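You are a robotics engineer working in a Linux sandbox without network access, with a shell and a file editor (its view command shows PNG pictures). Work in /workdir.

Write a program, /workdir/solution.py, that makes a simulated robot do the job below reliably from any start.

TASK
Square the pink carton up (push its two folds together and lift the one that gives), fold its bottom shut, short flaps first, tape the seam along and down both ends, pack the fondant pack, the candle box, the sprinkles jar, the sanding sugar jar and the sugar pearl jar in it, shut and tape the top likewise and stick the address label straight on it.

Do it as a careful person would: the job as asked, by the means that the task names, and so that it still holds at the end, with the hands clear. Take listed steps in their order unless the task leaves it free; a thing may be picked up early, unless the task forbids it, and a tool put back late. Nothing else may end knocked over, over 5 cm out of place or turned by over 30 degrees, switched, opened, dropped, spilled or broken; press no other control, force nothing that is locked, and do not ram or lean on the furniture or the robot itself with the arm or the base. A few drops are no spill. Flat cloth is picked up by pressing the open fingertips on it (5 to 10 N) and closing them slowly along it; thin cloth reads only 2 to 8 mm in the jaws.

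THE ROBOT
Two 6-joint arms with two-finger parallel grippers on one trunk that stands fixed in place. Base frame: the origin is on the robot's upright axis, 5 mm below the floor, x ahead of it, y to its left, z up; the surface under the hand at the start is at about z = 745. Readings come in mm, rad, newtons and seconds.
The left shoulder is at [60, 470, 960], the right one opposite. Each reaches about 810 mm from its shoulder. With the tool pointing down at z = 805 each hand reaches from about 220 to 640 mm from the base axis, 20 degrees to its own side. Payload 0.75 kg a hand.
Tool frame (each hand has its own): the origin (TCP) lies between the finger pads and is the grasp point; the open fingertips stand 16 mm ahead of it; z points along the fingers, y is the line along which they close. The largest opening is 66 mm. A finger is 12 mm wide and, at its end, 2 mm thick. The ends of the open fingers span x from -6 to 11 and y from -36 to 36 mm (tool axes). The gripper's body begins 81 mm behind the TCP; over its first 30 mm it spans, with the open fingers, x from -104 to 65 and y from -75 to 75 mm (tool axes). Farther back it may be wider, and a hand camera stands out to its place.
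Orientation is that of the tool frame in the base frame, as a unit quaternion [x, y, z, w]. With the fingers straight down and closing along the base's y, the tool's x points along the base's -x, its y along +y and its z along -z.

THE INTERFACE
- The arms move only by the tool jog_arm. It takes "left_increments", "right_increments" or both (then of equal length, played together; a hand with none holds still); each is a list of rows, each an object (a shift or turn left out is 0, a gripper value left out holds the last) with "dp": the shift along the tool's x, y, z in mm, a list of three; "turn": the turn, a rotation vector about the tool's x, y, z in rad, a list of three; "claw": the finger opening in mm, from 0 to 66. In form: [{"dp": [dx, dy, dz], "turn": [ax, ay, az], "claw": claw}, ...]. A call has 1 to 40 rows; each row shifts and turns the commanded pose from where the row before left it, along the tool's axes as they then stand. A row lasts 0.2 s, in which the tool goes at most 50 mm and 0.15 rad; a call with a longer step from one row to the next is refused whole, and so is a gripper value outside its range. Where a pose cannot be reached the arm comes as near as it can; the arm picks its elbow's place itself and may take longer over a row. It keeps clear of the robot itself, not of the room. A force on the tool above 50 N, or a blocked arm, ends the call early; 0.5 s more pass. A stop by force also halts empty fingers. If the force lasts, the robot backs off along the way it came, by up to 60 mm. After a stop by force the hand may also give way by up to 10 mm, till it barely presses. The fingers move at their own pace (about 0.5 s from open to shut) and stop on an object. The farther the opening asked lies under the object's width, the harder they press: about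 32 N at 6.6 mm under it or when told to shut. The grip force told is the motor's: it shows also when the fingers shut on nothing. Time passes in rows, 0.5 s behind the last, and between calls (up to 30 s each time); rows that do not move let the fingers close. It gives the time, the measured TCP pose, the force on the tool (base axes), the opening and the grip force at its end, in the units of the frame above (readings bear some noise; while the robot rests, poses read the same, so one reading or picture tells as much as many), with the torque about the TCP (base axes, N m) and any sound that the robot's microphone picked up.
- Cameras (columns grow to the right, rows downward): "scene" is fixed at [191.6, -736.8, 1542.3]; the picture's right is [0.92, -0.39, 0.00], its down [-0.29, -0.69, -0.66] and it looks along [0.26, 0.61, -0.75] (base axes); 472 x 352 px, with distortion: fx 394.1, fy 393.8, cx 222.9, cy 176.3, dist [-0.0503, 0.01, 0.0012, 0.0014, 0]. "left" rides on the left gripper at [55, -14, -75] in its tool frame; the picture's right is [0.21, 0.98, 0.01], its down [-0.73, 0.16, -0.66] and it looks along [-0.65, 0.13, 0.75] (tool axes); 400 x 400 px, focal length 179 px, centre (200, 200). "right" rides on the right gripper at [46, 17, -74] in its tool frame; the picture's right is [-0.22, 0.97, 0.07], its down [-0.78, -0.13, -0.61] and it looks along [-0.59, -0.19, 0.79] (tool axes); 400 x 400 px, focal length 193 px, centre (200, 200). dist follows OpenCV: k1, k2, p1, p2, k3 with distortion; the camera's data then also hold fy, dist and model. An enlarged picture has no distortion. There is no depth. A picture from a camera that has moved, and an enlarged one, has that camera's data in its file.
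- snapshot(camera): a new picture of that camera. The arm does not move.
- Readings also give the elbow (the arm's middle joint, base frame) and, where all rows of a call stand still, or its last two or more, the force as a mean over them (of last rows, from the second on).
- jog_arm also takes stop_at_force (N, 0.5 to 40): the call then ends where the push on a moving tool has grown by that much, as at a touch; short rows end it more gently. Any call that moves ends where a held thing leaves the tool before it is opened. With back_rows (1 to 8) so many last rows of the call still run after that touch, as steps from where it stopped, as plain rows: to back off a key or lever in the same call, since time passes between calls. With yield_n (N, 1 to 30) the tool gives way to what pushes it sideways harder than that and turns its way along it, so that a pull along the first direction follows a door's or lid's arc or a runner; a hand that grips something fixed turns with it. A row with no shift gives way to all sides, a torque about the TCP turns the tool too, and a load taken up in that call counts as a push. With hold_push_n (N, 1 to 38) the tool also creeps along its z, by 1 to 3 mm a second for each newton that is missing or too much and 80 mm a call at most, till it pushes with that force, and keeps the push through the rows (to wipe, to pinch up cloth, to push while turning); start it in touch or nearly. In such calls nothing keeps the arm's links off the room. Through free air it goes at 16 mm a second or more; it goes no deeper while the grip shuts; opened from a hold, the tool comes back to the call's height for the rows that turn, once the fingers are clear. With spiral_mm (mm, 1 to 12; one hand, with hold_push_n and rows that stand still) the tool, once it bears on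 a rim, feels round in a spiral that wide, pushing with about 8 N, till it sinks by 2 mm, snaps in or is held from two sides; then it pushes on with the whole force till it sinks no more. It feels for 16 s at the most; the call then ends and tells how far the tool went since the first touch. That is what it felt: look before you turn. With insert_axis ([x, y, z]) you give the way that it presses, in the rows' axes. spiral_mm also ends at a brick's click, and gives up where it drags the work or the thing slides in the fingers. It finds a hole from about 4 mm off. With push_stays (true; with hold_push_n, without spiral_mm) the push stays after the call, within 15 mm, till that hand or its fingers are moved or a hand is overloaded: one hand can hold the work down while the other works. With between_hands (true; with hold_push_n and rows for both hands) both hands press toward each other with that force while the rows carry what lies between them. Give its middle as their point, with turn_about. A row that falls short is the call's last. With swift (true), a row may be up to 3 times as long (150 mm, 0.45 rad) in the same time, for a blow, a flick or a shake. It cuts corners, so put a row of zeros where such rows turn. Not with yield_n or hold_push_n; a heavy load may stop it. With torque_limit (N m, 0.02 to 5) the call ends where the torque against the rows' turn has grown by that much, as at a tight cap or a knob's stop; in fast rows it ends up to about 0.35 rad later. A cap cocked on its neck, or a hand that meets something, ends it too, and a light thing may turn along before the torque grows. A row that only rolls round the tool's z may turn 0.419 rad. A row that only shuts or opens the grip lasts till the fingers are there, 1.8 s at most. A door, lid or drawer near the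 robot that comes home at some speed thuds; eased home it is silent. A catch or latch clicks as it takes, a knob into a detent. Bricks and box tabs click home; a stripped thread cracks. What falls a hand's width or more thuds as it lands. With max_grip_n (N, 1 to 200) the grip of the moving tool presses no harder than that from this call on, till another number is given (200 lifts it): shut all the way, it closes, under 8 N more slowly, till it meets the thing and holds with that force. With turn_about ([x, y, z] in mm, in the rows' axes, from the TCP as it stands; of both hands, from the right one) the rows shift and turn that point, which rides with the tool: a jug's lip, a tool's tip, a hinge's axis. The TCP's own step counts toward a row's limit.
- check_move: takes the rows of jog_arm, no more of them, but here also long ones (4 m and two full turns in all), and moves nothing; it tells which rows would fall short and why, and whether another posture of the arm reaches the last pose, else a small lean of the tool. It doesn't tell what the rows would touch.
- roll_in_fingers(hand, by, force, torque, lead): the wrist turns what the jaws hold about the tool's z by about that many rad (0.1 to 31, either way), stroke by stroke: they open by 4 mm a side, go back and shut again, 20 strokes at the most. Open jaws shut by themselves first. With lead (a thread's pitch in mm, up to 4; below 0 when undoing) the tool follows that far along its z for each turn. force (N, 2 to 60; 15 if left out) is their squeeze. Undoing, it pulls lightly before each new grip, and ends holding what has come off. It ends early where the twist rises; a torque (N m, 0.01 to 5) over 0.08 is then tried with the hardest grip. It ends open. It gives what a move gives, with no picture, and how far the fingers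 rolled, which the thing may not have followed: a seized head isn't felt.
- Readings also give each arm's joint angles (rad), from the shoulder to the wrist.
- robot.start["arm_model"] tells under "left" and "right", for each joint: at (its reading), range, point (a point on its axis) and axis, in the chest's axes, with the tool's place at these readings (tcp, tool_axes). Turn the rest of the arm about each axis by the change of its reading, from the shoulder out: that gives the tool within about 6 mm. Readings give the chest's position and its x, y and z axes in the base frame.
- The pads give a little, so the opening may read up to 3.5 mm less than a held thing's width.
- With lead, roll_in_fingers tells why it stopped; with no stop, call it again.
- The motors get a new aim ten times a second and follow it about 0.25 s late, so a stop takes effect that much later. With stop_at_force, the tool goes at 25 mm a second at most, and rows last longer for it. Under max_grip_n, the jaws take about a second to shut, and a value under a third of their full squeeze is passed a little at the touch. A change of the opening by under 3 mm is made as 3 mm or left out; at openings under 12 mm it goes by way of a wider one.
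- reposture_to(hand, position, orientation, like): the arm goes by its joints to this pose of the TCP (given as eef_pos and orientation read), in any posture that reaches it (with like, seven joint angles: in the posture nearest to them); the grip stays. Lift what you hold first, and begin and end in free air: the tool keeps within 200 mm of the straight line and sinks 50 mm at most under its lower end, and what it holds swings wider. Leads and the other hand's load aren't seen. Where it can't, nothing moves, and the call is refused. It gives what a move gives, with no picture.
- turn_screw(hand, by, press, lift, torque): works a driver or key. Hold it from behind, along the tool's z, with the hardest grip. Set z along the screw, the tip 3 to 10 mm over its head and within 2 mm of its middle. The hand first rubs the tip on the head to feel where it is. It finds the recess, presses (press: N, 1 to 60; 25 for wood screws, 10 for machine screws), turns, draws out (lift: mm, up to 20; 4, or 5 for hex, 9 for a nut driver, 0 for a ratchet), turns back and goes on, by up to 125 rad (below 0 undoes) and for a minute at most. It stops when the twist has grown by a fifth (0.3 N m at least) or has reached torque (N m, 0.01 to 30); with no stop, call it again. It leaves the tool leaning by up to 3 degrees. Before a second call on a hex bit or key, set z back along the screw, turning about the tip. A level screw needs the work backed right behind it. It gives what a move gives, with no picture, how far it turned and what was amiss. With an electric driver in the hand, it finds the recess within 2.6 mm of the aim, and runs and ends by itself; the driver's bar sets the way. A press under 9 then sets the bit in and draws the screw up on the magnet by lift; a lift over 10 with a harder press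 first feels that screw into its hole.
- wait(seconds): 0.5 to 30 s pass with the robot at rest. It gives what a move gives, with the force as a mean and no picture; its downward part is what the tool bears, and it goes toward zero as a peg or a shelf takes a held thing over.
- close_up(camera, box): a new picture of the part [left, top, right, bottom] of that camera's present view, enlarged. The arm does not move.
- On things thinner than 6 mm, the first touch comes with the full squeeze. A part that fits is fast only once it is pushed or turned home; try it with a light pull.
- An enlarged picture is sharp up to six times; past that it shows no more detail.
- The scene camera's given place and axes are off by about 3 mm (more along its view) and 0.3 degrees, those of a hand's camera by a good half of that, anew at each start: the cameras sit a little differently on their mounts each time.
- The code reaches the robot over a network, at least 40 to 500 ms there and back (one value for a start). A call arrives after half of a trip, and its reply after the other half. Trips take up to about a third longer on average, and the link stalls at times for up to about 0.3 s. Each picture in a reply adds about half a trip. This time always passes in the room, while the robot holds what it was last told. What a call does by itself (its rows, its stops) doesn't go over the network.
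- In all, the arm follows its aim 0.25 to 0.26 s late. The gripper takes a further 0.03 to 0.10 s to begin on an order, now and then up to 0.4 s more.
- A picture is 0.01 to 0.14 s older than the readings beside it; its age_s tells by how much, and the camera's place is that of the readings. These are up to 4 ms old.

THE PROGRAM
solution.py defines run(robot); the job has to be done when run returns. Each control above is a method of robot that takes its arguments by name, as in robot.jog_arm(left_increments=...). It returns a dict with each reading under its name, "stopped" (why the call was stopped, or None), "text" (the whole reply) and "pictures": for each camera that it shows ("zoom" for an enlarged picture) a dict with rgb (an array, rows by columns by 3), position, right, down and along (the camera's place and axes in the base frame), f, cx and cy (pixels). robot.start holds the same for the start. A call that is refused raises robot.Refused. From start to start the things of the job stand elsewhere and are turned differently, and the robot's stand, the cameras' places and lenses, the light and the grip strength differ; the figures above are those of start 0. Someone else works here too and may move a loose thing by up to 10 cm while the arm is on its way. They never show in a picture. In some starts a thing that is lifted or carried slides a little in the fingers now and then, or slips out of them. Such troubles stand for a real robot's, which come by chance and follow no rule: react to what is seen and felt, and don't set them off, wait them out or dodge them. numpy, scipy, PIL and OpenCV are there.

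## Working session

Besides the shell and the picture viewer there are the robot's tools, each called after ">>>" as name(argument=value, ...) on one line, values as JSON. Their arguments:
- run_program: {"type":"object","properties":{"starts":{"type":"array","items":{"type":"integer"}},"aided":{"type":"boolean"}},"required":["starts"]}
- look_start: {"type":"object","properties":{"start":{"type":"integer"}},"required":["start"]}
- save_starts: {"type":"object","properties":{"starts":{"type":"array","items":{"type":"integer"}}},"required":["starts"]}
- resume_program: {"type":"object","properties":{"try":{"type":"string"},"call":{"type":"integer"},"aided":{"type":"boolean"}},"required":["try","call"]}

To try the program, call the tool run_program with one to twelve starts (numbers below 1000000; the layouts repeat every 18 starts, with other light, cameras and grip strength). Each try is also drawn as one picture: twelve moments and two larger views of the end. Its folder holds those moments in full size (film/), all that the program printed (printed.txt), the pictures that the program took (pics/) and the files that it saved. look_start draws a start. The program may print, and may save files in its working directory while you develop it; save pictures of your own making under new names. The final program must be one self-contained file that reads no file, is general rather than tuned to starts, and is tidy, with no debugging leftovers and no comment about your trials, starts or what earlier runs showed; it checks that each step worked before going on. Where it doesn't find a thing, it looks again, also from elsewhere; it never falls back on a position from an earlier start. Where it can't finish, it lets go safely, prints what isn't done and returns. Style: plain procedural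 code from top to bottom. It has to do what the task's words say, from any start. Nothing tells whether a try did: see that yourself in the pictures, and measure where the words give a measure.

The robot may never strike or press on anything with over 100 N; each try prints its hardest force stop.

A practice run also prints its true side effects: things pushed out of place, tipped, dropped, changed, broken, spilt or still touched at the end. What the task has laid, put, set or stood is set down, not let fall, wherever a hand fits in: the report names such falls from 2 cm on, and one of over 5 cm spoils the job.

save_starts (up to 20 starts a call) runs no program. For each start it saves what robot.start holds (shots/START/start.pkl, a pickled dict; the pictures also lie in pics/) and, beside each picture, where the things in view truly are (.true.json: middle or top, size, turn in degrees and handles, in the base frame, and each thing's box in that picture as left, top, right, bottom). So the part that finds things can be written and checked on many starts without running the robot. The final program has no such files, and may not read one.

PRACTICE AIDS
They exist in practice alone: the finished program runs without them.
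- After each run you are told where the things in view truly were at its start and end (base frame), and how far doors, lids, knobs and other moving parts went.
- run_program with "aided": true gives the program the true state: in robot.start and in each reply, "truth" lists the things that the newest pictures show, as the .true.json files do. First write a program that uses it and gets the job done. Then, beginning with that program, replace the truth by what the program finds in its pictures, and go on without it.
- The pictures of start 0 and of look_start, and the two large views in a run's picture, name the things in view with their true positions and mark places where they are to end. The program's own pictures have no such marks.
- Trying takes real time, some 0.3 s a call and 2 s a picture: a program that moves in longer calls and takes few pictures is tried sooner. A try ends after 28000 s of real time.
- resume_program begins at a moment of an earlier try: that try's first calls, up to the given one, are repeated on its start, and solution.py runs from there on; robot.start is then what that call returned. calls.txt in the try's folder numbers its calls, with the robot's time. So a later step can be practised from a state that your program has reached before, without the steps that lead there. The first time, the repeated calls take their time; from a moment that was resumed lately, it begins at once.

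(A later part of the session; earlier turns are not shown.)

```bash
cd /workdir && cat src/see.py src/carton.py src/tape.py src/flip.py src/label.py
```

```text
# ---------------------------------------------------------------- pictures

def with_tints(view):
    """Add each pixel's brightness and its tint: red and blue against green, which shade hardly changes."""
    smooth = cv2.GaussianBlur(view["rgb"].astype(np.float32), (0, 0), 0.7)
    level = np.log(smooth + 4)
    return dict(view, smooth=smooth, tint=level[..., ::2] - level[..., 1:2], light=smooth.max(2))


def as_view(camera, picture):
    """A picture with its camera's place; a hand's camera is noted by its place on the hand and the arm's joints."""
    view = dict(camera=camera, rgb=picture["rgb"], f=picture["f"], fy=picture.get("fy", picture["f"]),
                cx=picture["cx"] - 0.5, cy=picture["cy"] - 0.5, dist=picture.get("dist"))
    p, R = np.array(picture["position"], float), np.column_stack([picture[key] for key in ("right", "down", "along")])
    if camera in HANDS:
        tcp, axes = read_pose(camera)
        p, R, view["q"] = axes.T @ (p + S["base"][camera] - tcp), axes.T @ R, joints(camera) - S["offset"][camera]
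    return placed(with_tints(dict(view, mount=(p, R))))


def placed(view):
    """The view with its camera put where the calibration says that it is."""
    camera = view["camera"]
    p, R = view["mount"][0] + S["mount"][camera][:3], rotmat(S["mount"][camera][3:]) @ view["mount"][1]
    if camera in HANDS:
        tcp, axes = arm_points(camera, view["q"] + S["offset"][camera])[2:]
        p, R = tcp + axes @ p, axes @ R
    return dict(view, eye=p, axes=R)


def snap(camera):
    return as_view(camera, S["robot"].snapshot(camera=camera)["pictures"][camera])


def project(view, points):
    d = (points - view["eye"]) @ view["axes"]
    x, y = np.moveaxis(np.clip(d[..., :2] / np.maximum(d[..., 2:], 1), -20, 20), -1, 0)
    if view["dist"] is not None:
        k1, k2, p1, p2, k3 = view["dist"]
        r = np.minimum(x * x + y * y, 1.5)
        gain = 1 + r * (k1 + r * (k2 + r * k3))
        x, y = x * gain + 2 * p1 * x * y + p2 * (r + 2 * x * x), y * gain + p1 * (r + 2 * y * y) + 2 * p2 * x * y
    return np.stack([view["cx"] + view["f"] * x, view["cy"] + view["fy"] * y], -1)


def sample(image, pixels):
    """The image's values at a table of pixel places, NaN outside it."""
    return cv2.remap(np.asarray(image, np.float32), pixels.astype(np.float32), None, cv2.INTER_LINEAR,
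                     borderValue=(np.nan,) * 4)


def looking(p, target, roll):
    """A way point from which a hand's camera sees the target in the part of its picture that the fingers leave free."""
    line = target - p
    return way(p, aim(line, x=spin(line, roll) @ vec(-1, 0, -1)) @ spin(vec(0, 1, 0), 18), 66)


def likeness(view, tint, spread):
    """For each pixel, how like its tint is to the one given: from 0 to 1."""
    return np.exp(-0.5 * (((view["tint"] - tint) / spread) ** 2).sum(2)).astype(np.float32)


def swollen(mask, pixels):
    return cv2.dilate(mask.astype(np.uint8), np.ones((2 * pixels + 1,) * 2, np.uint8)) > 0


def blackish(view):
    """Where the picture shows broad, nearly black things such as the robot itself."""
    return swollen(~swollen(view["light"] > 88, 4), 7)


def pink(view):
    return np.where(blackish(view), np.nan, likeness(view, S["pink"][view["camera"]], (0.12, 0.08)))


# ---------------------------------------------------------------- fitting shapes to pictures

def rims(faces):
    """Points along the edges of four-cornered faces."""
    t = np.linspace(0.06, 0.94, 8)[:, None]
    return faces[:, :, None] * (1 - t) + np.roll(faces, -1, 1)[:, :, None] * t


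def covered(view, faces):
    """The pixels that the faces cover."""
    mask = np.zeros(view["light"].shape, np.uint8)
    for ring in project(view, np.concatenate([faces[:, :, None], rims(faces)], 2)):
        cv2.fillPoly(mask, [np.round(ring.reshape(-1, 2) * 8).astype(np.int32)], 1, shift=3)
    return mask


def outline(view, faces, shown, reach):
    """Seek the faces' outline in the map `shown`, up to `reach` pixels from where it is expected.

    Gives which of the points along the edges were found, where, and the outline's normals there."""
    pixels = project(view, rims(faces))
    along = np.gradient(pixels, axis=2)
    normal = along[..., ::-1] * (1, -1) / np.maximum(np.linalg.norm(along, axis=-1, keepdims=True), 1e-6)
    inward = project(view, 0.95 * rims(faces) + 0.05 * faces.mean(1)[:, None, None]) - pixels
    normal = (normal * np.where((normal * inward).sum(-1, keepdims=True) > 0, -1, 1)).reshape(-1, 1, 2)
    pixels = pixels.reshape(-1, 1, 2)
    free = sample(covered(view, faces), pixels + normal * vec(2.5, 4)[:, None]).sum(1) < 0.3
    side = int(4 + reach * 0.6)
    steps = 0.5 * np.arange(-2 * reach - side, 2 * reach + side + 1)
    profile = sample(shown, pixels + normal * steps[:, None])
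    means = np.lib.stride_tricks.sliding_window_view(profile, side, 1).mean(2)
    drop = np.nan_to_num(means[:, :-side - 1] - means[:, side + 1:])
    best = (drop * (1 - 0.3 * (steps[side:-side] / reach) ** 2)).argmax(1)
    found = np.flatnonzero(free & (drop[np.arange(len(best)), best] > 0.5))
    if not len(found):
        return found, np.zeros((0, 2)), np.zeros((0, 2))
    at, normal = pixels[found] + normal[found] * steps[side + best[found], None, None], normal[found]
    for _ in range(2):
        colours = np.nan_to_num(sample(view["smooth"], at + normal * np.linspace(-3, 3, 13)[:, None])) + 1
        inside, outside = colours[:, :2].mean(1), colours[:, -2:].mean(1)
        own = inside - outside * ((inside * outside).sum(1) / (outside * outside).sum(1))[:, None]
        share = np.einsum("nkc,nc->nk", colours[:, 2:-2], own) / ((own * own).sum(1, keepdims=True) + 1)
        at = at + normal * 0.5 * (np.clip(share, 0, 1) - 0.5).sum(1)[:, None, None]
    return found, at[:, 0], normal[:, 0]


def fit(scene, x, spread, maps, reaches):
    """Adjust the numbers x till the outlines of scene(x), a list of views and faces, lie on those in the maps.

    `spread` tells how far each number may be off at first. Gives the numbers, how far they may still be off, and for
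    each view how many points agree."""
    first, spread = np.array(x, float), np.array(spread, float)
    change = np.zeros(len(first))
    for reach in reaches:
        edges = [outline(view, faces, shown, reach) for (view, faces), shown in zip(scene(first + spread * change), maps)]

        def misses(trial):
            return [((project(view, rims(faces).reshape(-1, 3)[found]) - at) * normal).sum(1)
                    for (view, faces), (found, at, normal) in zip(scene(first + spread * trial), edges)]

        miss, step = np.concatenate(misses(change)), np.zeros(len(first))
        J = np.column_stack([(np.concatenate(misses(change + nudge)) - miss) / 1e-3 for nudge in 1e-3 * np.eye(len(first))])
        for scale in reach * vec(1, 0.5, 0.3, 0.25, 0.25):
            weight = 1 / (scale ** 2 + (miss + J @ step) ** 2) / 3
            certainty = J.T @ (weight[:, None] * J) + np.eye(len(first))
            step = -np.linalg.solve(certainty, J.T @ (weight * miss) + change)
        change += step
    S["edges"] = edges, misses(change)
    return (first + spread * change, spread * np.sqrt(np.diag(np.linalg.inv(certainty))),
            np.array([(np.abs(miss) < 1.5).sum() for miss in misses(change)]))


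# ---------------------------------------------------------------- seeing the carton

FLAPS = ("near", "left", "far", "right")


def tube_faces(folds, corner=90, open_below=True):
    """The carton about its middle: x along the seam, z along the tube; the upper flaps are folded in as given."""
    side = 78.5 * heading(corner)
    corners = [vec(-113.5, 0, 0) - side, vec(-113.5, 0, 0) + side, vec(113.5, 0, 0) + side, vec(113.5, 0, 0) - side]
    faces = []
    for i, fold in enumerate(folds):
        p, q, hinge = corners[i], corners[(i + 1) % 4], (48, 52)[i % 2] * UP
        along = unit(q - p)
        ray, low = 76 * spin(along, fold) @ UP, hinge + (74 if open_below else 2) * UP
        faces += [(p - low, q - low, q + hinge, p + hinge),
                  hinge + np.array([p + 5 * along, q - 5 * along, q - 5 * along + ray, p + 5 * along + ray])]
    return np.array(faces)


def lying_faces(x, y, yaw, corner):
    """The carton lying on a long wall, whose middle is at x, y."""
    faces = tube_faces((0, 0, 0, 0), corner) + 78.5 * heading(corner)
    return faces @ np.array([heading(yaw), UP, heading(yaw + 90)]) + (x, y, S["table"])


def standing_faces(x, y, yaw, corner, *folds):
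    return tube_faces(folds, corner, S["height"] > 150) @ spin(UP, yaw).T + (x, y, S["table"] + S["height"] - 50.5)


def match_carton(shape, first, spread, cameras=HANDS + ("scene",)):
    """Fit shape(numbers) to the pink in new pictures. Gives the numbers, and whether they fit well."""
    views, first, spread = [snap(camera) for camera in cameras], np.array(first, float), np.array(spread, float)
    maps = [pink(view) for view in views]
    gains = [np.nan_to_num(shown - 0.4) / (covered(view, shape(*first)).sum() + 3000) for view, shown in zip(views, maps)]

    def overlap(change):
        faces = shape(*first + spread * change)
        return sum(gain[covered(view, faces) > 0].sum() for view, gain in zip(views, gains)) - 0.002 * change[3:] @ change[3:]

    def scene(numbers):
        faces = shape(*numbers)
        return [(view, faces) for view in views]

    far_off = np.pad(lattice((-4.2, 4.2, 7), (-4.2, 4.2, 7), (-7.5, 7.5, 7)), ((0, 0), (0, len(first) - 3)))
    for guesses in ([np.zeros(len(first))], far_off):
        change = max(guesses, key=overlap)
        best = overlap(change)
        for step in np.repeat((1.0, 0.5, 0.25), 4):
            for trial in np.vstack([np.eye(len(first)), -np.eye(len(first))]):
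                score = overlap(change + step * trial)
                if score > best:
                    best, change = score, change + step * trial
        numbers, doubt, agree = fit(scene, first + spread * change, spread / 2, maps, (8, 5, 4, 3, 2))
        masks = [covered(view, shape(*numbers)) > 0 for view in views]
        inside = np.nanmean(np.concatenate([shown[mask] for shown, mask in zip(maps, masks)]))
        around = np.nanmean(np.concatenate([shown[swollen(mask, 10) & ~swollen(mask, 3)] for shown, mask in zip(maps, masks)]))
        carton_log(shape, numbers, views, inside, around, agree)
        if inside > 0.45 and around < 0.1:
            return numbers, True
    return numbers, False


def stand_back(hands=HANDS):
    """Take the hands up and aside, to where their cameras see the work place."""
    places = {"left": vec(330, 290 if S["carton blocks"] else 130, 290), "right": vec(260, -380, 300)}
    travel(**{hand: onto(hand, looking(places[hand] + S["table"] * UP, S["work"] + vec(0, -30, 60), 0)) for hand in hands})


def see_flat_carton():
    S["flat"], found = match_carton(lambda *numbers: flat_faces(*numbers, S["table"]), S["flat"], (25, 25, 8))
    if not found:
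        raise Failed("the flat carton is not to be seen")


def see_carton(folds=None, cameras=HANDS + ("scene",)):
    """The middle between the upper hinges of the standing carton, the way along its seam and the way to the left."""
    first = np.r_[S["standing"][:3], 90, S["standing"][4:] if folds is None else folds]
    S["standing"], found = match_carton(standing_faces, first, (25, 25, 8, 3, 12, 12, 12, 12), cameras)
    if not found:
        raise Failed("the carton does not stand as it should")
    x, y, yaw = S["standing"][:3]
    return vec(x, y, S["table"] + S["height"]), heading(yaw), heading(yaw + 90)


# ---------------------------------------------------------------- the tape gun

GUN_TILT = spin(vec(0, 1, 0), 20)
ROLLER = vec(-183, -33.5, -8) @ GUN_TILT           # in the tool frame
GUN_AXES = GUN_TILT.T @ np.diag([-1.0, 1, -1])
GUN_POINTS = ROLLER + np.vstack([lattice((-154, -46, 3), (6, 114, 3), (-28, 28, 2)), lattice((0, 14, 2), (-14, 14, 2), (-28, 28, 2))]) @ GUN_AXES.T


def gun_ways(swing, lift=0):
    """Way points that roll the gun, which lies on its side, up onto its roller; it is shifted and turned by `swing`."""
    handle, u = vec(*S["seen"]["gun"][:2], S["table"] + 29), heading(S["seen"]["gun"][2])
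    v, ways = np.cross(UP, u), []
    R, p, foot = aim(-UP, x=-u) @ GUN_TILT, handle + 45 * u - 6 * UP, handle + 232 * u - 40 * v - 29 * UP
    for t in np.linspace(0, 1, 5):
        Q = spin(UP, swing[2] * t) @ spin(v, 20 * t) @ spin(u, 70 * t)
        ways.append(way(vec(*p[:2] + swing[:2] * t, S["table"] + (Q @ (p - foot))[2] + lift * t), Q @ R))
    return ways


def best_swing():
    """The least shift and turn with which the arm gets the gun up, clear of the other things."""
    swings, others = [], [S["things"]["leaflet"], PLATFORM, block(S["work"], spin(UP, WORK_YAW), (230, 170, 360))]
    for swing in lattice((-100, 100, 5), (-50, 150, 5), (-90, 30, 9)):
        ways = gun_ways(swing)
        rollers = np.array([w["p"] + w["R"] @ ROLLER for w in ways])
        if on_table(rollers).min() > min(on_table(rollers)[0] - 5, 25) and reaches("right", raised(ways[0], 100), *ways, raised(ways[-1], 170)):
            room = min(gaps(np.vstack([hand_points(w["p"], w["R"], 20), w["p"] + GUN_POINTS @ w["R"].T]), others).min() for w in ways)
            swings.append((5 * min(room, 35) - np.linalg.norm(rollers[-1] - rollers[0]) - 0.3 * abs(swing[2]), swing))
    if not swings:
        raise Failed("the tape gun is out of reach")
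    log('swing', *max(swings, key=lambda s: s[0]))
    return max(swings, key=lambda s: s[0])[1]


def take_gun():
    for _ in range(5):
        before, S["swing"] = S["seen"]["gun"], best_swing()
        ways = gun_ways(S["swing"])
        travel(right=onto("right", dict(raised(ways[0], 100), claw=60), *ways))
        look_for("gun", "right")
        if np.abs(S["seen"]["gun"] - before).max() < 12:
            ways = gun_ways(S["swing"])
            travel(right=dict(raised(ways[0], 50), claw=45))
            move(right=[ways[0], way(claw=0), way()], speed=80, max_grip_n=200)
            rep('gun', 'right')
            if 12 < opening("right") < 28:
                move(right=ways[1:] + [raised(ways[-1], 170)], speed=100)
            if 12 < opening("right") < 28:
                return
            let_go("right", 50)
    raise Failed("the tape gun could not be taken")


def return_gun():
    ways = gun_ways(S["swing"], 12)[::-1]
    travel(right=onto("right", raised(ways[0], 170), *ways))
    move(right=ways + [way(claw=45), way(), raised(ways[-1], 120)], speed=100)


def roll_tape():
    box = C, a, m = see_carton((90, 90, 90, 90))

    def gun(s, z, lean, ahead=0, up=0):
        R, push = spin(m, -lean) @ np.column_stack([-UP, a, -m]) @ GUN_AXES.T, ahead * a + up * UP
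        return way(C + s * a + z * UP - R @ ROLLER, R, push=np.r_[push, np.cross(R @ ROLLER / 1000, push)])

    far = [gun(150, -62, -15), gun(125, -62, -15, -3), gun(125, -62, -15, -3), gun(125, -12, -15, -2), gun(133, 0, -15), gun(130, 28, -8), gun(95, 26, 0),
           gun(85, 14, 0, -1, -6), gun(75, 14, 0, -1, -8)]
    near = [gun(-95, 14, 10, -1, -8), gun(-112, 15, 20, -1, -2), gun(-138, 14, 35, -1), gun(-142, 0, 52, -1), gun(-135, -18, 57, 0, -1),
            gun(-125, -24, 56, 2, -1), gun(-125, -32, 54, 2, -2), gun(-125, -46, 50, 2, -2)]
    cut = [gun(-126, -48, 42, 2, -2), gun(-130, -48, 30, 2, -2), gun(-180, -20, 30), gun(-190, 60, 0)]
    travel(right=[onto("right", raised(far[0], 30 * UP - 130 * m), *far, *near, *cut), far[0]])
    rp = lambda P=C: (rep(), peek(P, 240), 'blue tape gun' in TR and gunrep(C, a, m))
    rp(C + 100 * a + 50 * UP); mark('pre')
    move(right=far[1:], speed=40); rp(C + 50 * a + 50 * UP)
    R = aim(slant(heading(-90), 52), x=a)
    anchor = on_flap(box, "left", 90, 18, R, -30, 1, 16)
    travel(left=[way(aimed("left")[0] + 40 * UP - 20 * a), way(aimed("left")[0] + 50 * UP - 40 * a + 80 * m), onto("left", raised(anchor, 40 * UP + 20 * m), anchor)])
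    move(left=[raised(anchor, 10), anchor], speed=60); rp(); mark('anchor')
    log(move(right=near, speed=50)); rp(C - 100 * a)
    log(move(right=cut, speed=50)); rp(C - 100 * a)
    travel(left=raised(anchor, 70 * UP + 100 * m), right=raised(cut[-1], 50 * a - 150 * m)); mark('cut')


def turn_over():
    """Clamp the carton between the fingertips of both hands, lift it, turn it end over end and set it down."""
    C, a, m = see_carton((90, 90, 90, 90))

    def clamp(hand, turned, height, tilt, gap=0, press=10):
        inward = -SIDE[hand] * m
        if hand == "left":
            R = spin(m, turned - 20) @ aim(slant(inward, 45 * tilt), x=-a) @ spin(UP, turned / 15)
        else:
            R = spin(m, turned - 33) @ aim(inward, x=UP) @ spin(vec(0, 1, 0), -11 * tilt)
        middle = (C + (S["work"] - C) * turned / 180) * (1, 1, 0) + (S["table"] + height) * UP
        return way(middle - (78 + gap) * inward - TIP * R[:, 2], R, 0 if hand == "left" else 66, press * inward)

    steps = [(0, 106, 1, 40, 0), (0, 106, 1, 0, 0), (0, 106, 1)] + [(turned, 200, 0) for turned in range(0, 181, 30)] + [(180, 110, -1), (180, 66, -1)]
    ways = {hand: [clamp(hand, *step) for step in steps] for hand in HANDS}
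    travel(**{hand: [onto(hand, clamp(hand, 0, 190, 1, 70, 0), *ways[hand]), ways[hand][0]] for hand in HANDS})
    for i, j in ((1, 4), (4, 10), (10, 12)):
        log(move(**{hand: ways[hand][i:j] for hand in HANDS}, speed=80, turn=0.1)); rep(); peek(C, 280)
    move(**{hand: [clamp(hand, 180, 70, -1, 0, 0), clamp(hand, 180, 90, -1, 40, 0), raised(clamp(hand, 165, 90, -1, 50, 0), 120)] for hand in HANDS})
    stand_back()
    S["height"], S["standing"] = 103.5, np.r_[S["work"][:2], bearing(a), 90, 0, 0, 0, 0]


# ---------------------------------------------------------------- the label

def take_label():
    """Pinch the label's free end and draw it off the feeder. Gives how far it is turned in the fingers."""
    def ways_at(skew):
        x, y, yaw = S["seen"]["label"][:3]
        e, R = heading(yaw), aim(slant(heading(yaw - skew), 20), x=heading(yaw - skew + 90))
        p = vec(x, y, S["table"] + 74.5) - 42 * e - TIP * R[:, 2]
        return [way(p - back * e + up * UP, R, claw) for back, up, claw in
                ((40, 70, 60), (40, 0, 30), (0, 0, 30), (0, 0, 0), (0, 0, 0), (30, 5, 0), (100, 35, 0), (100, 140, 0))]

    for _ in range(5):
        before = S["seen"]["label"]
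        skew = next((skew for skew in (0, 10, 20, 30) if reaches("left", *ways_at(skew))), 0)
        travel(left=onto("left", *ways_at(skew)))
        look_for("label", "left")
        if np.abs(S["seen"]["label"] - before).max() < 12:
            ways = ways_at(skew)
            travel(left=ways[1])
            move(left=ways[2:], speed=45, max_grip_n=200)
            rep('label', 'left'); peek(aimed('left')[0], 200)
            return skew
    raise Failed("the label could not be taken")


def stick_label():
    C, a, m = see_carton((90, 90, 90, 90))
    skew = take_label()
    R = spin(UP, -skew) @ aim(slant(a, 25), x=m)
    for aside in (0, 10, 20, 30):
        middle = C + aside * m + 3 * UP
        lay = [way(middle + s * a + h * UP - TIP * R[:, 2], R) for s, h in ((-22, 85), (-22, 63), (-26, 48), (-37, 23), (-42, 6))]
        if reaches("left", *lay):
            break
    log('label', skew, aside)

    def dab(s, R, claw, press):
        point = way(middle + s * a - TIP * R[:, 2], R, claw, -press * UP)
        return [raised(point, 16), raised(point, 0), point, point, raised(point, 0), raised(point, 16)]

    travel(left=[onto("left", *lay), lay[1]])
    move(left=lay[2:], speed=40); peek(C, 150)
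    tack = dab(35, aim(0.3 * m - UP, x=m), 0, 8)
    travel(right=[onto("right", raised(tack[0], 50), *tack), tack[0]])
    move(right=tack[1:4], speed=40)
    move(left=[way(claw=10), way(), raised(lay[-1], 7 * UP - 34 * a)], speed=40); peek(C, 150)
    move(right=tack[4:] + [raised(tack[-1], 20)], left=[way(), way(), raised(lay[-1], 90 * UP - 34 * a + 150 * m)])
    dabs = [point for s in (45, 22, 0, -22, -45) for point in dab(s, aim(-UP, x=-a), 44, 10)]
    travel(right=onto("right", raised(dabs[0], 10), *dabs))
    move(right=dabs + [raised(dabs[-1], 80)], speed=50)
    stand_back(); peek(C, 150)
```

```bash
cd /workdir && cat src/goods.py src/dev.py tmp/whole.py all.sh lg.sh ed.py
```

```text
# ---------------------------------------------------------------- the goods

GRIP_FORCE = {"fondant pack": 5, "candle box": 6, "red jar": 15, "blue jar": 15, "white jar": 15}
TILTS = (0, -20, 20, -35, 35, -45, 45)
PLACES = {"fondant pack": (0, -8), "candle box": (0, -8), "red jar": (64, -34), "blue jar": (64, 36), "white jar": (-64, 0)}


def carton_blocks(box, folds):
    """The carton's body and its upper flaps, which are folded in by the angles given."""
    C, a, m = box
    height = C[2] - S["table"]
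    blocks = [block(C - height / 2 * UP, np.column_stack([a, m, UP]), (226, 156, height))]
    for flap, angle in folds.items():
        out, side, hinge, length = flap_hinge(box, flap)
        ray = spin(np.cross(out, UP), angle) @ UP
        blocks.append(block(hinge + 37.5 * ray, np.column_stack([side, ray, np.cross(side, ray)]), (length, 75, 12)))
    return blocks


def grip_point(thing):
    return thing["centre"] + (thing["size"][2] / 2 - (5 if thing["round"] else 1)) * UP


def best_grip(hand, thing, others, tilts):
    """The clearest way for a hand to take a thing from above, as its merit and the tool's axes."""
    p, grips = grip_point(thing), [(-1000, None)]
    for yaw in range(0, 360, 15 if thing["round"] else 180):
        for tilt in tilts:
            R = aim(-UP, x=spin(UP, yaw) @ thing["axes"][:, 0]) @ spin(vec(0, 1, 0), tilt)
            if reaches(hand, way(p - 80 * R[:, 2], R), way(p, R), way(p + 60 * UP, R)):
                room = gaps(np.vstack([hand_points(p - back * R[:, 2], R, 66) for back in (0, 30, 60)]), others).min()
                grips.append((min(room, 25) - 0.15 * abs(tilt) - 0.2 * max(stretch(hand, p, R) - 570, 0)
                              - abs(posture(hand, way(p, R))[5]), R))
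    return max(grips, key=lambda grip: grip[0])


def aloft(hand, p, R, height):
    """A way point above p, drawn in toward the shoulder as far as the arm needs."""
    p, inward = vec(p[0], p[1], max(p[2], S["table"] + height)), unit(vec(60 - p[0], 470 * SIDE[hand] - p[1], 0))
    while stretch(hand, p, R) > 585:
        p = p + 5 * inward
    return way(p, R)


def holds(hand, thing):
    return abs(opening(hand) - thing["size"][1]) < 11


def pick(hand, name, tilts):
    """Look at a thing from close above, take it and lift it. Gives the tool's axes, or None if that did not work."""
    thing = S["things"][name]
    p, R = grip_point(thing), best_grip(hand, thing, obstacles(name), tilts)[1]
    if R is None:
        raise Failed(f"the {name} is out of reach")
    over = way(p - 80 * R[:, 2], R, 66)
    travel(**{hand: [aloft(hand, *aimed(hand), 210), onto(hand, dict(aloft(hand, over["p"], R, 210), claw=66), over), over]})
    look_for(name, hand)
    turned = wrap(bearing(S["things"][name]["axes"][:, 0]) - bearing(thing["axes"][:, 0]), 180)
    thing, R = S["things"][name], spin(UP, turned) @ R
    if np.linalg.norm(grip_point(thing) - p) > 12 or abs(turned) > 10:
        return None
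    p = grip_point(thing)
    travel(**{hand: way(p - 40 * R[:, 2], R)})
    move(**{hand: [way(p), way()]}, speed=90)
    move(**{hand: [way(claw=0)] + [way()] * 4}, max_grip_n=GRIP_FORCE[name])
    rep('grip ' + name, hand)
    if holds(hand, thing):
        move(**{hand: way(p + 50 * UP)}, speed=120)
    if holds(hand, thing):
        return R
    let_go(hand, 66)
    return None


def let_go(hand, claw):
    p, R = aimed(hand)
    move(**{hand: [way(claw=claw), way(), way(p - 50 * R[:, 2]), aloft(hand, p - 50 * R[:, 2], R, 210)]}, speed=120, max_grip_n=200)


def put(hand, name, p, R, height):
    """Carry a thing to p and set it down. Tells whether it was still in the fingers there."""
    above = way(p + 50 * UP, R)
    travel(**{hand: [aloft(hand, *aimed(hand), height), onto(hand, aloft(hand, p, R, height), above), above]})
    arrived = holds(hand, S["things"][name])
    if arrived:
        move(**{hand: [way(p), way()]}, speed=60)
    rep('put', hand)
    let_go(hand, min(S["things"][name]["size"][1] + 10, 66))
    return arrived


def shift(name, spots, merits, across=False):
    """Take a thing to the best of the spots on the table; with `across`, a box is laid across the robot's front."""
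    grips = {hand: best_grip(hand, S["things"][name], obstacles(name), TILTS)[0] for hand in HANDS}
    hand = "left" if grips["left"] > min(grips["right"], 0) else "right"
    R = pick(hand, name, TILTS)
    if R is not None:
        thing, others, ways = S["things"][name], obstacles(name), []
        body = lattice((-0.5, 0.5, 4), (-0.5, 0.5, 3), (0, 0.5, 2)) * thing["size"] @ thing["axes"].T
        for spot, merit in sorted(zip(spots, merits), key=lambda pair: -pair[1]):
            if ways and merit + 24 < max(w[0] for w in ways):
                break
            centre = vec(spot[0], spot[1], thing["centre"][2])
            p = grip_point(dict(thing, centre=centre))
            for yaw in range(0, 360, 180 if across and not thing["round"] else 30):
                turned = yaw + WORK_YAW + 90 - bearing(thing["axes"][:, 0])
                Q = spin(UP, turned)
                if reaches(hand, way(p - 50 * Q @ R[:, 2], Q @ R), way(p + 50 * UP, Q @ R), way(p, Q @ R)):
                    room = gaps(np.vstack([centre + body @ Q.T] + [hand_points(p + up * UP, Q @ R, 60) for up in (0, 40)]), others).min()
                    ways.append((min(room, 25) + merit - abs(posture(hand, way(p, Q @ R))[5]), p, turned))
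        merit, p, turned = max(ways, key=lambda w: w[0], default=(0, grip_point(thing), 0))
        log('shift', name, hand, round(merit), p)
        if put(hand, name, p + UP, spin(UP, turned) @ R, thing["size"][2] + 95):
            note(name, np.r_[p[:2], S["seen"][name][2] + turned * (not thing["round"]), S["seen"][name][3:]])
        look_for(name, hand)
    stand_back([hand])


def clear(zones, but=None):
    """Take the goods that stand in the zones to the side."""
    for _ in range(10):
        near = {name: gaps(footprint(S["things"][name]), zones).min() for name in GRIP_FORCE if name in S["things"] and name != but}
        names = [name for name in near if near[name] < 0]
        if not names:
            return
        name = max(names, key=lambda name: max(best_grip(hand, S["things"][name], obstacles(name), TILTS)[0] for hand in HANDS))
        spots = lattice((200, 640, 19), (0, 440, 19), (S["table"] + min(S["things"][name]["size"][2], 60), 0, 1))
        half = S["things"][name]["size"][0] / 2
        spots = spots[(on_table(spots) > half + 10) & (gaps(spots, obstacles(name)) > half + 8)]
        shift(name, spots, 0.2 * np.minimum(gaps(spots, zones + [handover_zone()]), 70) - 60 * (gaps(spots, zones) < half + 8)
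              - 0.02 * np.linalg.norm(spots[:, :2] - (330, 200), axis=1))
    raise Failed("no room could be made for the carton")


def handover_zone():
    """Where the left hand sets the goods down for the right one."""
    return block(S["work"] + spin(UP, WORK_YAW) @ vec(-160, 180, 0), spin(UP, WORK_YAW), (100, 90, 200))


def pack():
    floor = 8
    for name in GRIP_FORCE:
        for _ in range(8):
            box = C, a, m = see_carton()
            S["carton blocks"] = carton_blocks(box, dict(zip(FLAPS, S["standing"][4:])))
            stand_back(["left"])
            if best_grip("right", S["things"][name], obstacles(name), (0,))[0] < 6:
                clear([handover_zone()], name)
                spots = C + lattice((-200, -125, 6), (150, 195, 4), (S["things"][name]["centre"][2] - C[2], 0, 1)) @ np.array([a, m, UP])
                spots = spots[on_table(spots) > 28]
                shift(name, spots, [2 * min(best_grip("right", dict(S["things"][name], centre=spot, axes=spin(UP, WORK_YAW + 90)),
                                                      obstacles(name), (0,))[0], 18) for spot in spots], True)
            elif pick("right", name, (0,)) is not None:
                thing = S["things"][name]
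                p = C + PLACES[name][0] * a + PLACES[name][1] * m
                p[2] = grip_point(thing)[2] + (8 if thing["round"] else floor)
                if put("right", name, p, aim(-UP, x=-m), thing["size"][2] + 180):
                    break
                look_for(name, "right")
        else:
            raise Failed(f"the {name} could not be packed")
        floor += S["things"].pop(name)["size"][2]
        mark(name.split()[0])
    S["carton blocks"] = []
    stand_back()

# ================================================================ practice harness
import json, pickle, copy, os, time as _time
np.set_printoptions(precision=1,suppress=True,linewidth=200)
_LOG=open('log.txt','a')
def log(*a):
    print(*a,file=_LOG); _LOG.flush()
TR={}
class Dev:
    def __init__(s,robot,n=0):
        s.r=robot; s.n=n; s.start=robot.start; s.Refused=robot.Refused; s.take(robot.start); s.rec=open('rec.pkl','ab')
    def take(s,r):
        if r.get('truth'):
            for t in r['truth']: t['n']=s.n; TR[t['name'].replace('pink carton ','')]=t
    def __getattr__(s,name):
        f=getattr(s.r,name)
        def g(**k):
            r=f(**k); s.n+=1; s.take(r)
            d={a:b for a,b in r.items() if a not in('pictures',)}
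            d['pics']={c:{a:b for a,b in p.items() if a!='rgb'} for c,p in r.get('pictures',{}).items()}
            for c,p in r.get('pictures',{}).items():
                cv2.imwrite(f'p{s.n:04d}.png',p['rgb'][:,:,::-1])
            pickle.dump((s.n,name,{a:b for a,b in k.items() if 'incre' not in a},d,copy.deepcopy({k:S.get(k) for k in('command','trim')+STATE})),s.rec); s.rec.flush()
            extra=[l for l in r.get('text','').split('\n') if l and not l.startswith(('time','left_','right_','chest','left joints','right joints','stops so far'))]
            if extra and name not in('snapshot','close_up'): log(f'  [{s.n}]',' | '.join(extra)[:260])
            return r
        return g
def mark(tag):
    n=S['robot'].n
    pickle.dump((n,{k:v for k,v in S.items() if k!='robot'},TR),open(f'state_{tag}.pkl','wb'))
    log('MARK',tag,'call',n,'t',S['reading']['time'],_time.strftime('%H:%M:%S'))
def dev_begin(robot,run=None,tag=None):
    if run is None:
        begin(Dev(robot)); return
    import glob
    n,st,tr=pickle.load(open(glob.glob(f'/workdir/runs/{run:03d}_*/state_{tag}.pkl')[0],'rb'))
    TR.update(tr); S.update(st); S['robot']=Dev(robot,n)
    for k in STATE: S.setdefault(k,{h:np.zeros(6) for h in HANDS})
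    if 'left_eef_pos' in robot.start: S['reading']=robot.start
def rep(tag='',hands=HANDS):
    s=f"[{S['robot'].n}] {tag} t={S['reading']['time']}"
    for h in ([hands] if isinstance(hands,str) else hands):
        s+=f" | {h[0]} p{pose(h)[0].astype(int)} e{(pose(h)[0]-aimed(h)[0]).round().astype(int)} F{force(h).astype(int)} M{(10*moment(h)).round().astype(int)} w{opening(h)}"
    log(s)
def _proj(c,P):
    d=np.asarray(P,float)-c['position']; z=d@c['along']
    return np.array([c['cx']+c['f']*(d@c['right'])/z,c['cy']+c['f']*(d@c['down'])/z]),c['f']/z
def peek(P,half=220,tag=''):
    if 'devcam' not in S: S['devcam']={k:v for k,v in S['robot'].snapshot(camera='scene')['pictures']['scene'].items() if k!='rgb'}
    (u,v),k=_proj(S['devcam'],P); w=min(half*k,235); h=w*0.745
    u=np.clip(u,w,472-w); v=np.clip(v,h,352-h)
    S['robot'].close_up(camera='scene',box=[int(u-w),int(v-h),int(u+w),int(v+h)])
    tell(tag)
def tell(tag=''):
    n=S['robot'].n
    s=' '.join(f"{''.join(w[0] for w in k.split())}={t['now']:.0f}" for k,t in sorted(TR.items(),key=lambda e:e[0].split()[::-1]) if 'now' in t and t['n']==n)
    for k in ('pink carton','inside','blue tape gun'):
        t=TR.get(k)
        if t and t['n']==n: s+=f" {k[-6:]}:{np.array(t.get('centre',t.get('top'))).astype(int)} y{t['yaw']:.0f} t{t.get('tilt')}"
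    log(f'[{n}] {tag} TRUE',s)
def dev_at(robot,run,n,tag):
    """resume at call n (a picture call, or one followed by another call) of a run"""
    import glob
    dev_begin(robot,run,tag); S['robot'].n=n
    for t in TR.values(): t['n']=min(t['n'],n-1)
    with open(glob.glob(f'/workdir/runs/{run:03d}_*/rec.pkl')[0],'rb') as f:
        while True:
            r=pickle.load(f)
            if r[0]<=n and 'left_eef_pos' in r[3]: S['reading']=r[3]
            if r[0]==n+1: S.update(r[4]); break

OFF6={'left':np.radians([-1,.8,-.7,2.4,.7,-3.7]),'right':np.radians([-1.5,1.4,-1.5,2.7,2.9,4.7])}
def adopt(off=OFF6):
    S['offset']=off; S['aim']={h:joints_for(h,*S['command'][h],joints(h))+off[h] for h in HANDS}; S['lead']={h:np.zeros(6) for h in HANDS}; S['trim']={h:np.zeros(6) for h in HANDS}
def true_carton():
    """origin = centre of the front wall's inner face; axes a,b,n; wall angle"""
    n0=max(t['n'] for k,t in TR.items() if 'flap' in k or 'wall' in k); ts={k:t for k,t in TR.items() if t['n']==n0}
    th=next((t['now'] if k!='back wall' else 180-t['now'] for k,t in ts.items() if 'wall' in k),None)
    if th is None: th=TR['left wall']['now']
    d=vec(np.cos(np.radians(th)),0,np.sin(np.radians(th))); A=[];B=[]
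    mid={'front':vec(0,0,0),'back':150*d,'left':vec(-110,0,0)+75*d,'right':vec(110,0,0)+75*d}; nn=vec(d[2],0,-d[0]); o={'front':-UP,'back':UP,'left':-nn,'right':nn}
    for k,t in ts.items():
        w=k.split()
        if w[-1]=='wall': A.append(mid[w[0]]+1.5*o[w[0]]); B.append(t['centre'])
        if k=='pink carton': A.append(-1.5*UP); B.append(t['centre'])
        if w[-1]=='flap': A.append(mid[w[0]]+1.5*o[w[0]]+vec(0,(1 if w[1]=='top' else -1)*(47 if w[0] in HANDS else 50.5),0)); B.append(t['pivot'])
    A=np.array(A);B=np.array(B); R=Rotation.align_vectors(B-B.mean(0),A-A.mean(0))[0].as_matrix()
    return B.mean(0)-R@A.mean(0),R,th
def frame(end=-1):
    """middle of the long flaps' hinges at the upper end, seam direction (pointing right or ahead), and the direction across"""
    O,F,th=true_carton(); a=unit(F[:,0]*vec(1,1,0)); a*=np.sign(a@vec(1,-1,0))
    return O+F@vec(75*np.cos(np.radians(th)),50.5*np.sign(F[2,1]),75*np.sin(np.radians(th))),a,np.cross(UP,a)
def truth0(st):
    return {t['name'].replace('pink carton ',''):t for c in ('scene','left','right') for t in json.load(open(f'/workdir/shots/{st%18}/pics/000_{c}.true.json'))['things']}
def true_gun():
    """roller middle and gun axes in the right tool's frame"""
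    g=TR['blue tape gun']; p,R=pose('right'); H=vec(*g['handles'][0]); G0=R@spin(vec(0,1,0),-10)@np.diag([-1.,1,-1])
    def f(r):
        G=rotmat(r)@G0
        return np.r_[H+G@vec(92.9,16.6,0)-g['centre'],wrap(bearing(G[:,0])-g['yaw'])*np.hypot(*G[:2,0]),np.degrees(np.arccos(G[2,2]))-g['tilt'],.5*(np.abs(G[2])@g['size']-np.diff(g['foot_top_z'])),r]
    G=rotmat(least_squares(f,vec(.01,.01,0)).x)@G0
    return R.T@(H+G@vec(232,-33.5,0)-p),R.T@G
def gunrep(C,a,m):
    P,G=true_gun(); p,R=pose('right'); log('   roller',np.array([a,m,UP])@(p+R@P-C),'in hand',P,np.degrees(rotvec(G@np.diag([-1.,1,-1]))))
def gauge():
    """shift from the true frame to the program's, by the flat carton"""
    O,F,th=true_carton(); S['gauge']=vec(*S['flat'][:2],S['table']+3)-O-75*F[:,0]; log('gauge',S['gauge'])
TN={'fondant pack':'fondant pack','candle box':'candle box','red jar':'sprinkles jar','blue jar':'sanding sugar jar','white jar':'sugar pearl jar','label':'address label','gun':'blue tape gun'}
def seen_log(k,n,score,doubt,agree):
    if 'gauge' not in S or TN.get(k) not in TR: return
    t=TR[TN[k]]; c=vec(*(t['handles'][0] if k=='gun' else t['centre']))+S['gauge']
    log(f"[{S['robot'].n}] seen {k}",n[:3].round(),'err',np.r_[n[:2]-c[:2],0 if 'jar' in k else wrap(n[2]-t['yaw']-90*(k=='label'),180)],f'sc {score:.2f}',doubt[:2],agree)
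def carton_log(shape,n,views,inside,around,agree):
    e=''
    try:
        O,F,th=true_carton(); c={'lying_faces':O,'standing_faces':frame()[0]}.get(shape.__name__,O+75*F[:,0])+S['gauge']
        e=np.r_[n[:2]-c[:2],wrap(n[2]-bearing(F[:,0]),180)],round(th)
    except Exception as x: pass
    log(f"[{S['robot'].n}] carton",n.round(),'err',*e,f'in {inside:.2f} out {around:.2f}',agree); tell() if len(n)>4 else 0
    pickle.dump((shape.__name__,n,S.get('height'),[{k:x for k,x in v.items() if k not in('smooth','tint','light')} for v in views],copy.deepcopy(TR)),open(f"v{S['robot'].n:04d}.pkl",'wb'))
    ims=[]
    for v in views:
        im=v['rgb'].copy()
        for ring in project(v,shape(*n)): cv2.polylines(im,[ring.round().astype(np.int32)],True,(0,255,0),1)
        ims.append(cv2.resize(im,(400,400)))
    cv2.imwrite(f"c{S['robot'].n:04d}.png",np.hstack(ims)[:,:,::-1])
def dev_from(robot,run,tag):
    """resume whichever try of the run(s) matches robot.start"""
    import glob
    best=[]
    for f in glob.glob(f'/workdir/runs/{run}*/state_{tag}.pkl'): best.append(pickle.load(open(f,'rb')))
    def far(b):
        if 'left_eef_pos' in robot.start: return sum(np.abs(np.subtract(b[1]['reading'][h+'_eef_pos'],robot.start[h+'_eef_pos'])).sum() for h in HANDS)
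        return 0
    if 'left_eef_pos' not in robot.start and len(best)>1: robot.start=robot.wait(seconds=.5); k=1
    else: k=0
    n,st,tr=min(best,key=far); TR.update(tr); S.update(st); S['robot']=Dev(robot,n+k)
    if 'left_eef_pos' in robot.start: S['reading']=robot.start
def shut_and_tape(k):
    short_flaps(); long_flaps(); hold_seam(); mark(k+'hold')
def taping(k):
    take_gun(); roll_tape(); stand_back(['left']); return_gun(); stand_back(['right']); peek(S['work']+S['height']*UP,200); mark(k+'taped')
def s_survey(): survey(); gauge(); stand_back()
def s_open():
    if not square_up(): raise Failed('not square')
STEPS=[('survey',s_survey),('laid',lay_out),('square',s_open),('stood',stand_on_end),('set',set_carton),('bshut',lambda:shut_and_tape('b')),('btape',lambda:taping('b')),
 ('flip',turn_over),('set2',set_carton),('splay',lambda:(splay(HANDS,100),splay(('near','far'),82))),('pack',pack),('erect',erect),('tshut',lambda:shut_and_tape('t')),('ttape',lambda:taping('t')),('label',stick_label)]
def steps(first=None,last=None):
    N=[s[0] for s in STEPS]
    for k,f in STEPS[N.index(first) if first else 0:N.index(last)+1 if last else None]: S['step']=k; f(); mark(k)
def tried(first=None,last=None):
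    import traceback
    try: steps(first,last); log('END ok')
    except Exception as e:
        log('END',S['step'],repr(e)[:200],[(f.name,f.lineno) for f in traceback.extract_tb(e.__traceback__)][2:7]); peek(S['work']+60*UP,330)
#!/bin/bash
(cat /workdir/tmp/whole.py; cat) | /workdir/mk.sh base room see survey things carton goods flaps open tape flip label
#!/bin/bash
# lg.sh run [from-tag] [grep -v pattern]
for d in /workdir/runs/$1*; do echo "== ${d##*/}"; sed -n "${2:+/MARK $2 /,\$}p" $d/log.txt | grep -v "^MARK" | grep -vE "${3:-^\$}" | grep -E "${G:-.}" | sed 's/ inside:[^N]*None//; s/ [a-z][bt]f=-\?[01]\b//g; s/ [br]w=[0-9]*//g; s/ t=[0-9.]*//; s/ M\[[^]]*\]//g; s/\[ */[/g; s/\.\([] ]\)/\1/g; s/  */ /g' | sed "${X:-}" | cut -c1-${W:-180}; grep "^MARK" $d/log.txt | awk '{printf "%s=%s ",$2,$4}'; echo; done
def sub(f,*pairs):
    p=f'/workdir/src/{f}.py' if '.' not in f else '/workdir/'+f; s=open(p).read()
    for a,b in zip(pairs[::2],pairs[1::2]):
        if a not in s: print('MISSING in',f,':',a[:70])
        s=s.replace(a,b)
    open(p,'w').write(s)
def redo(f,name,text):
    import re
    p=f'/workdir/src/{f}.py'; s=open(p).read(); m=re.search(r'^def '+name+r'\(.*?(?=^\n\n\S|\Z)',s,re.S|re.M)
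    open(p,'w').write(s[:m.start()]+text.strip('\n')+'\n'+s[m.end():] if text else s[:m.start()].rstrip('\n')+'\n'+s[m.end():])
```

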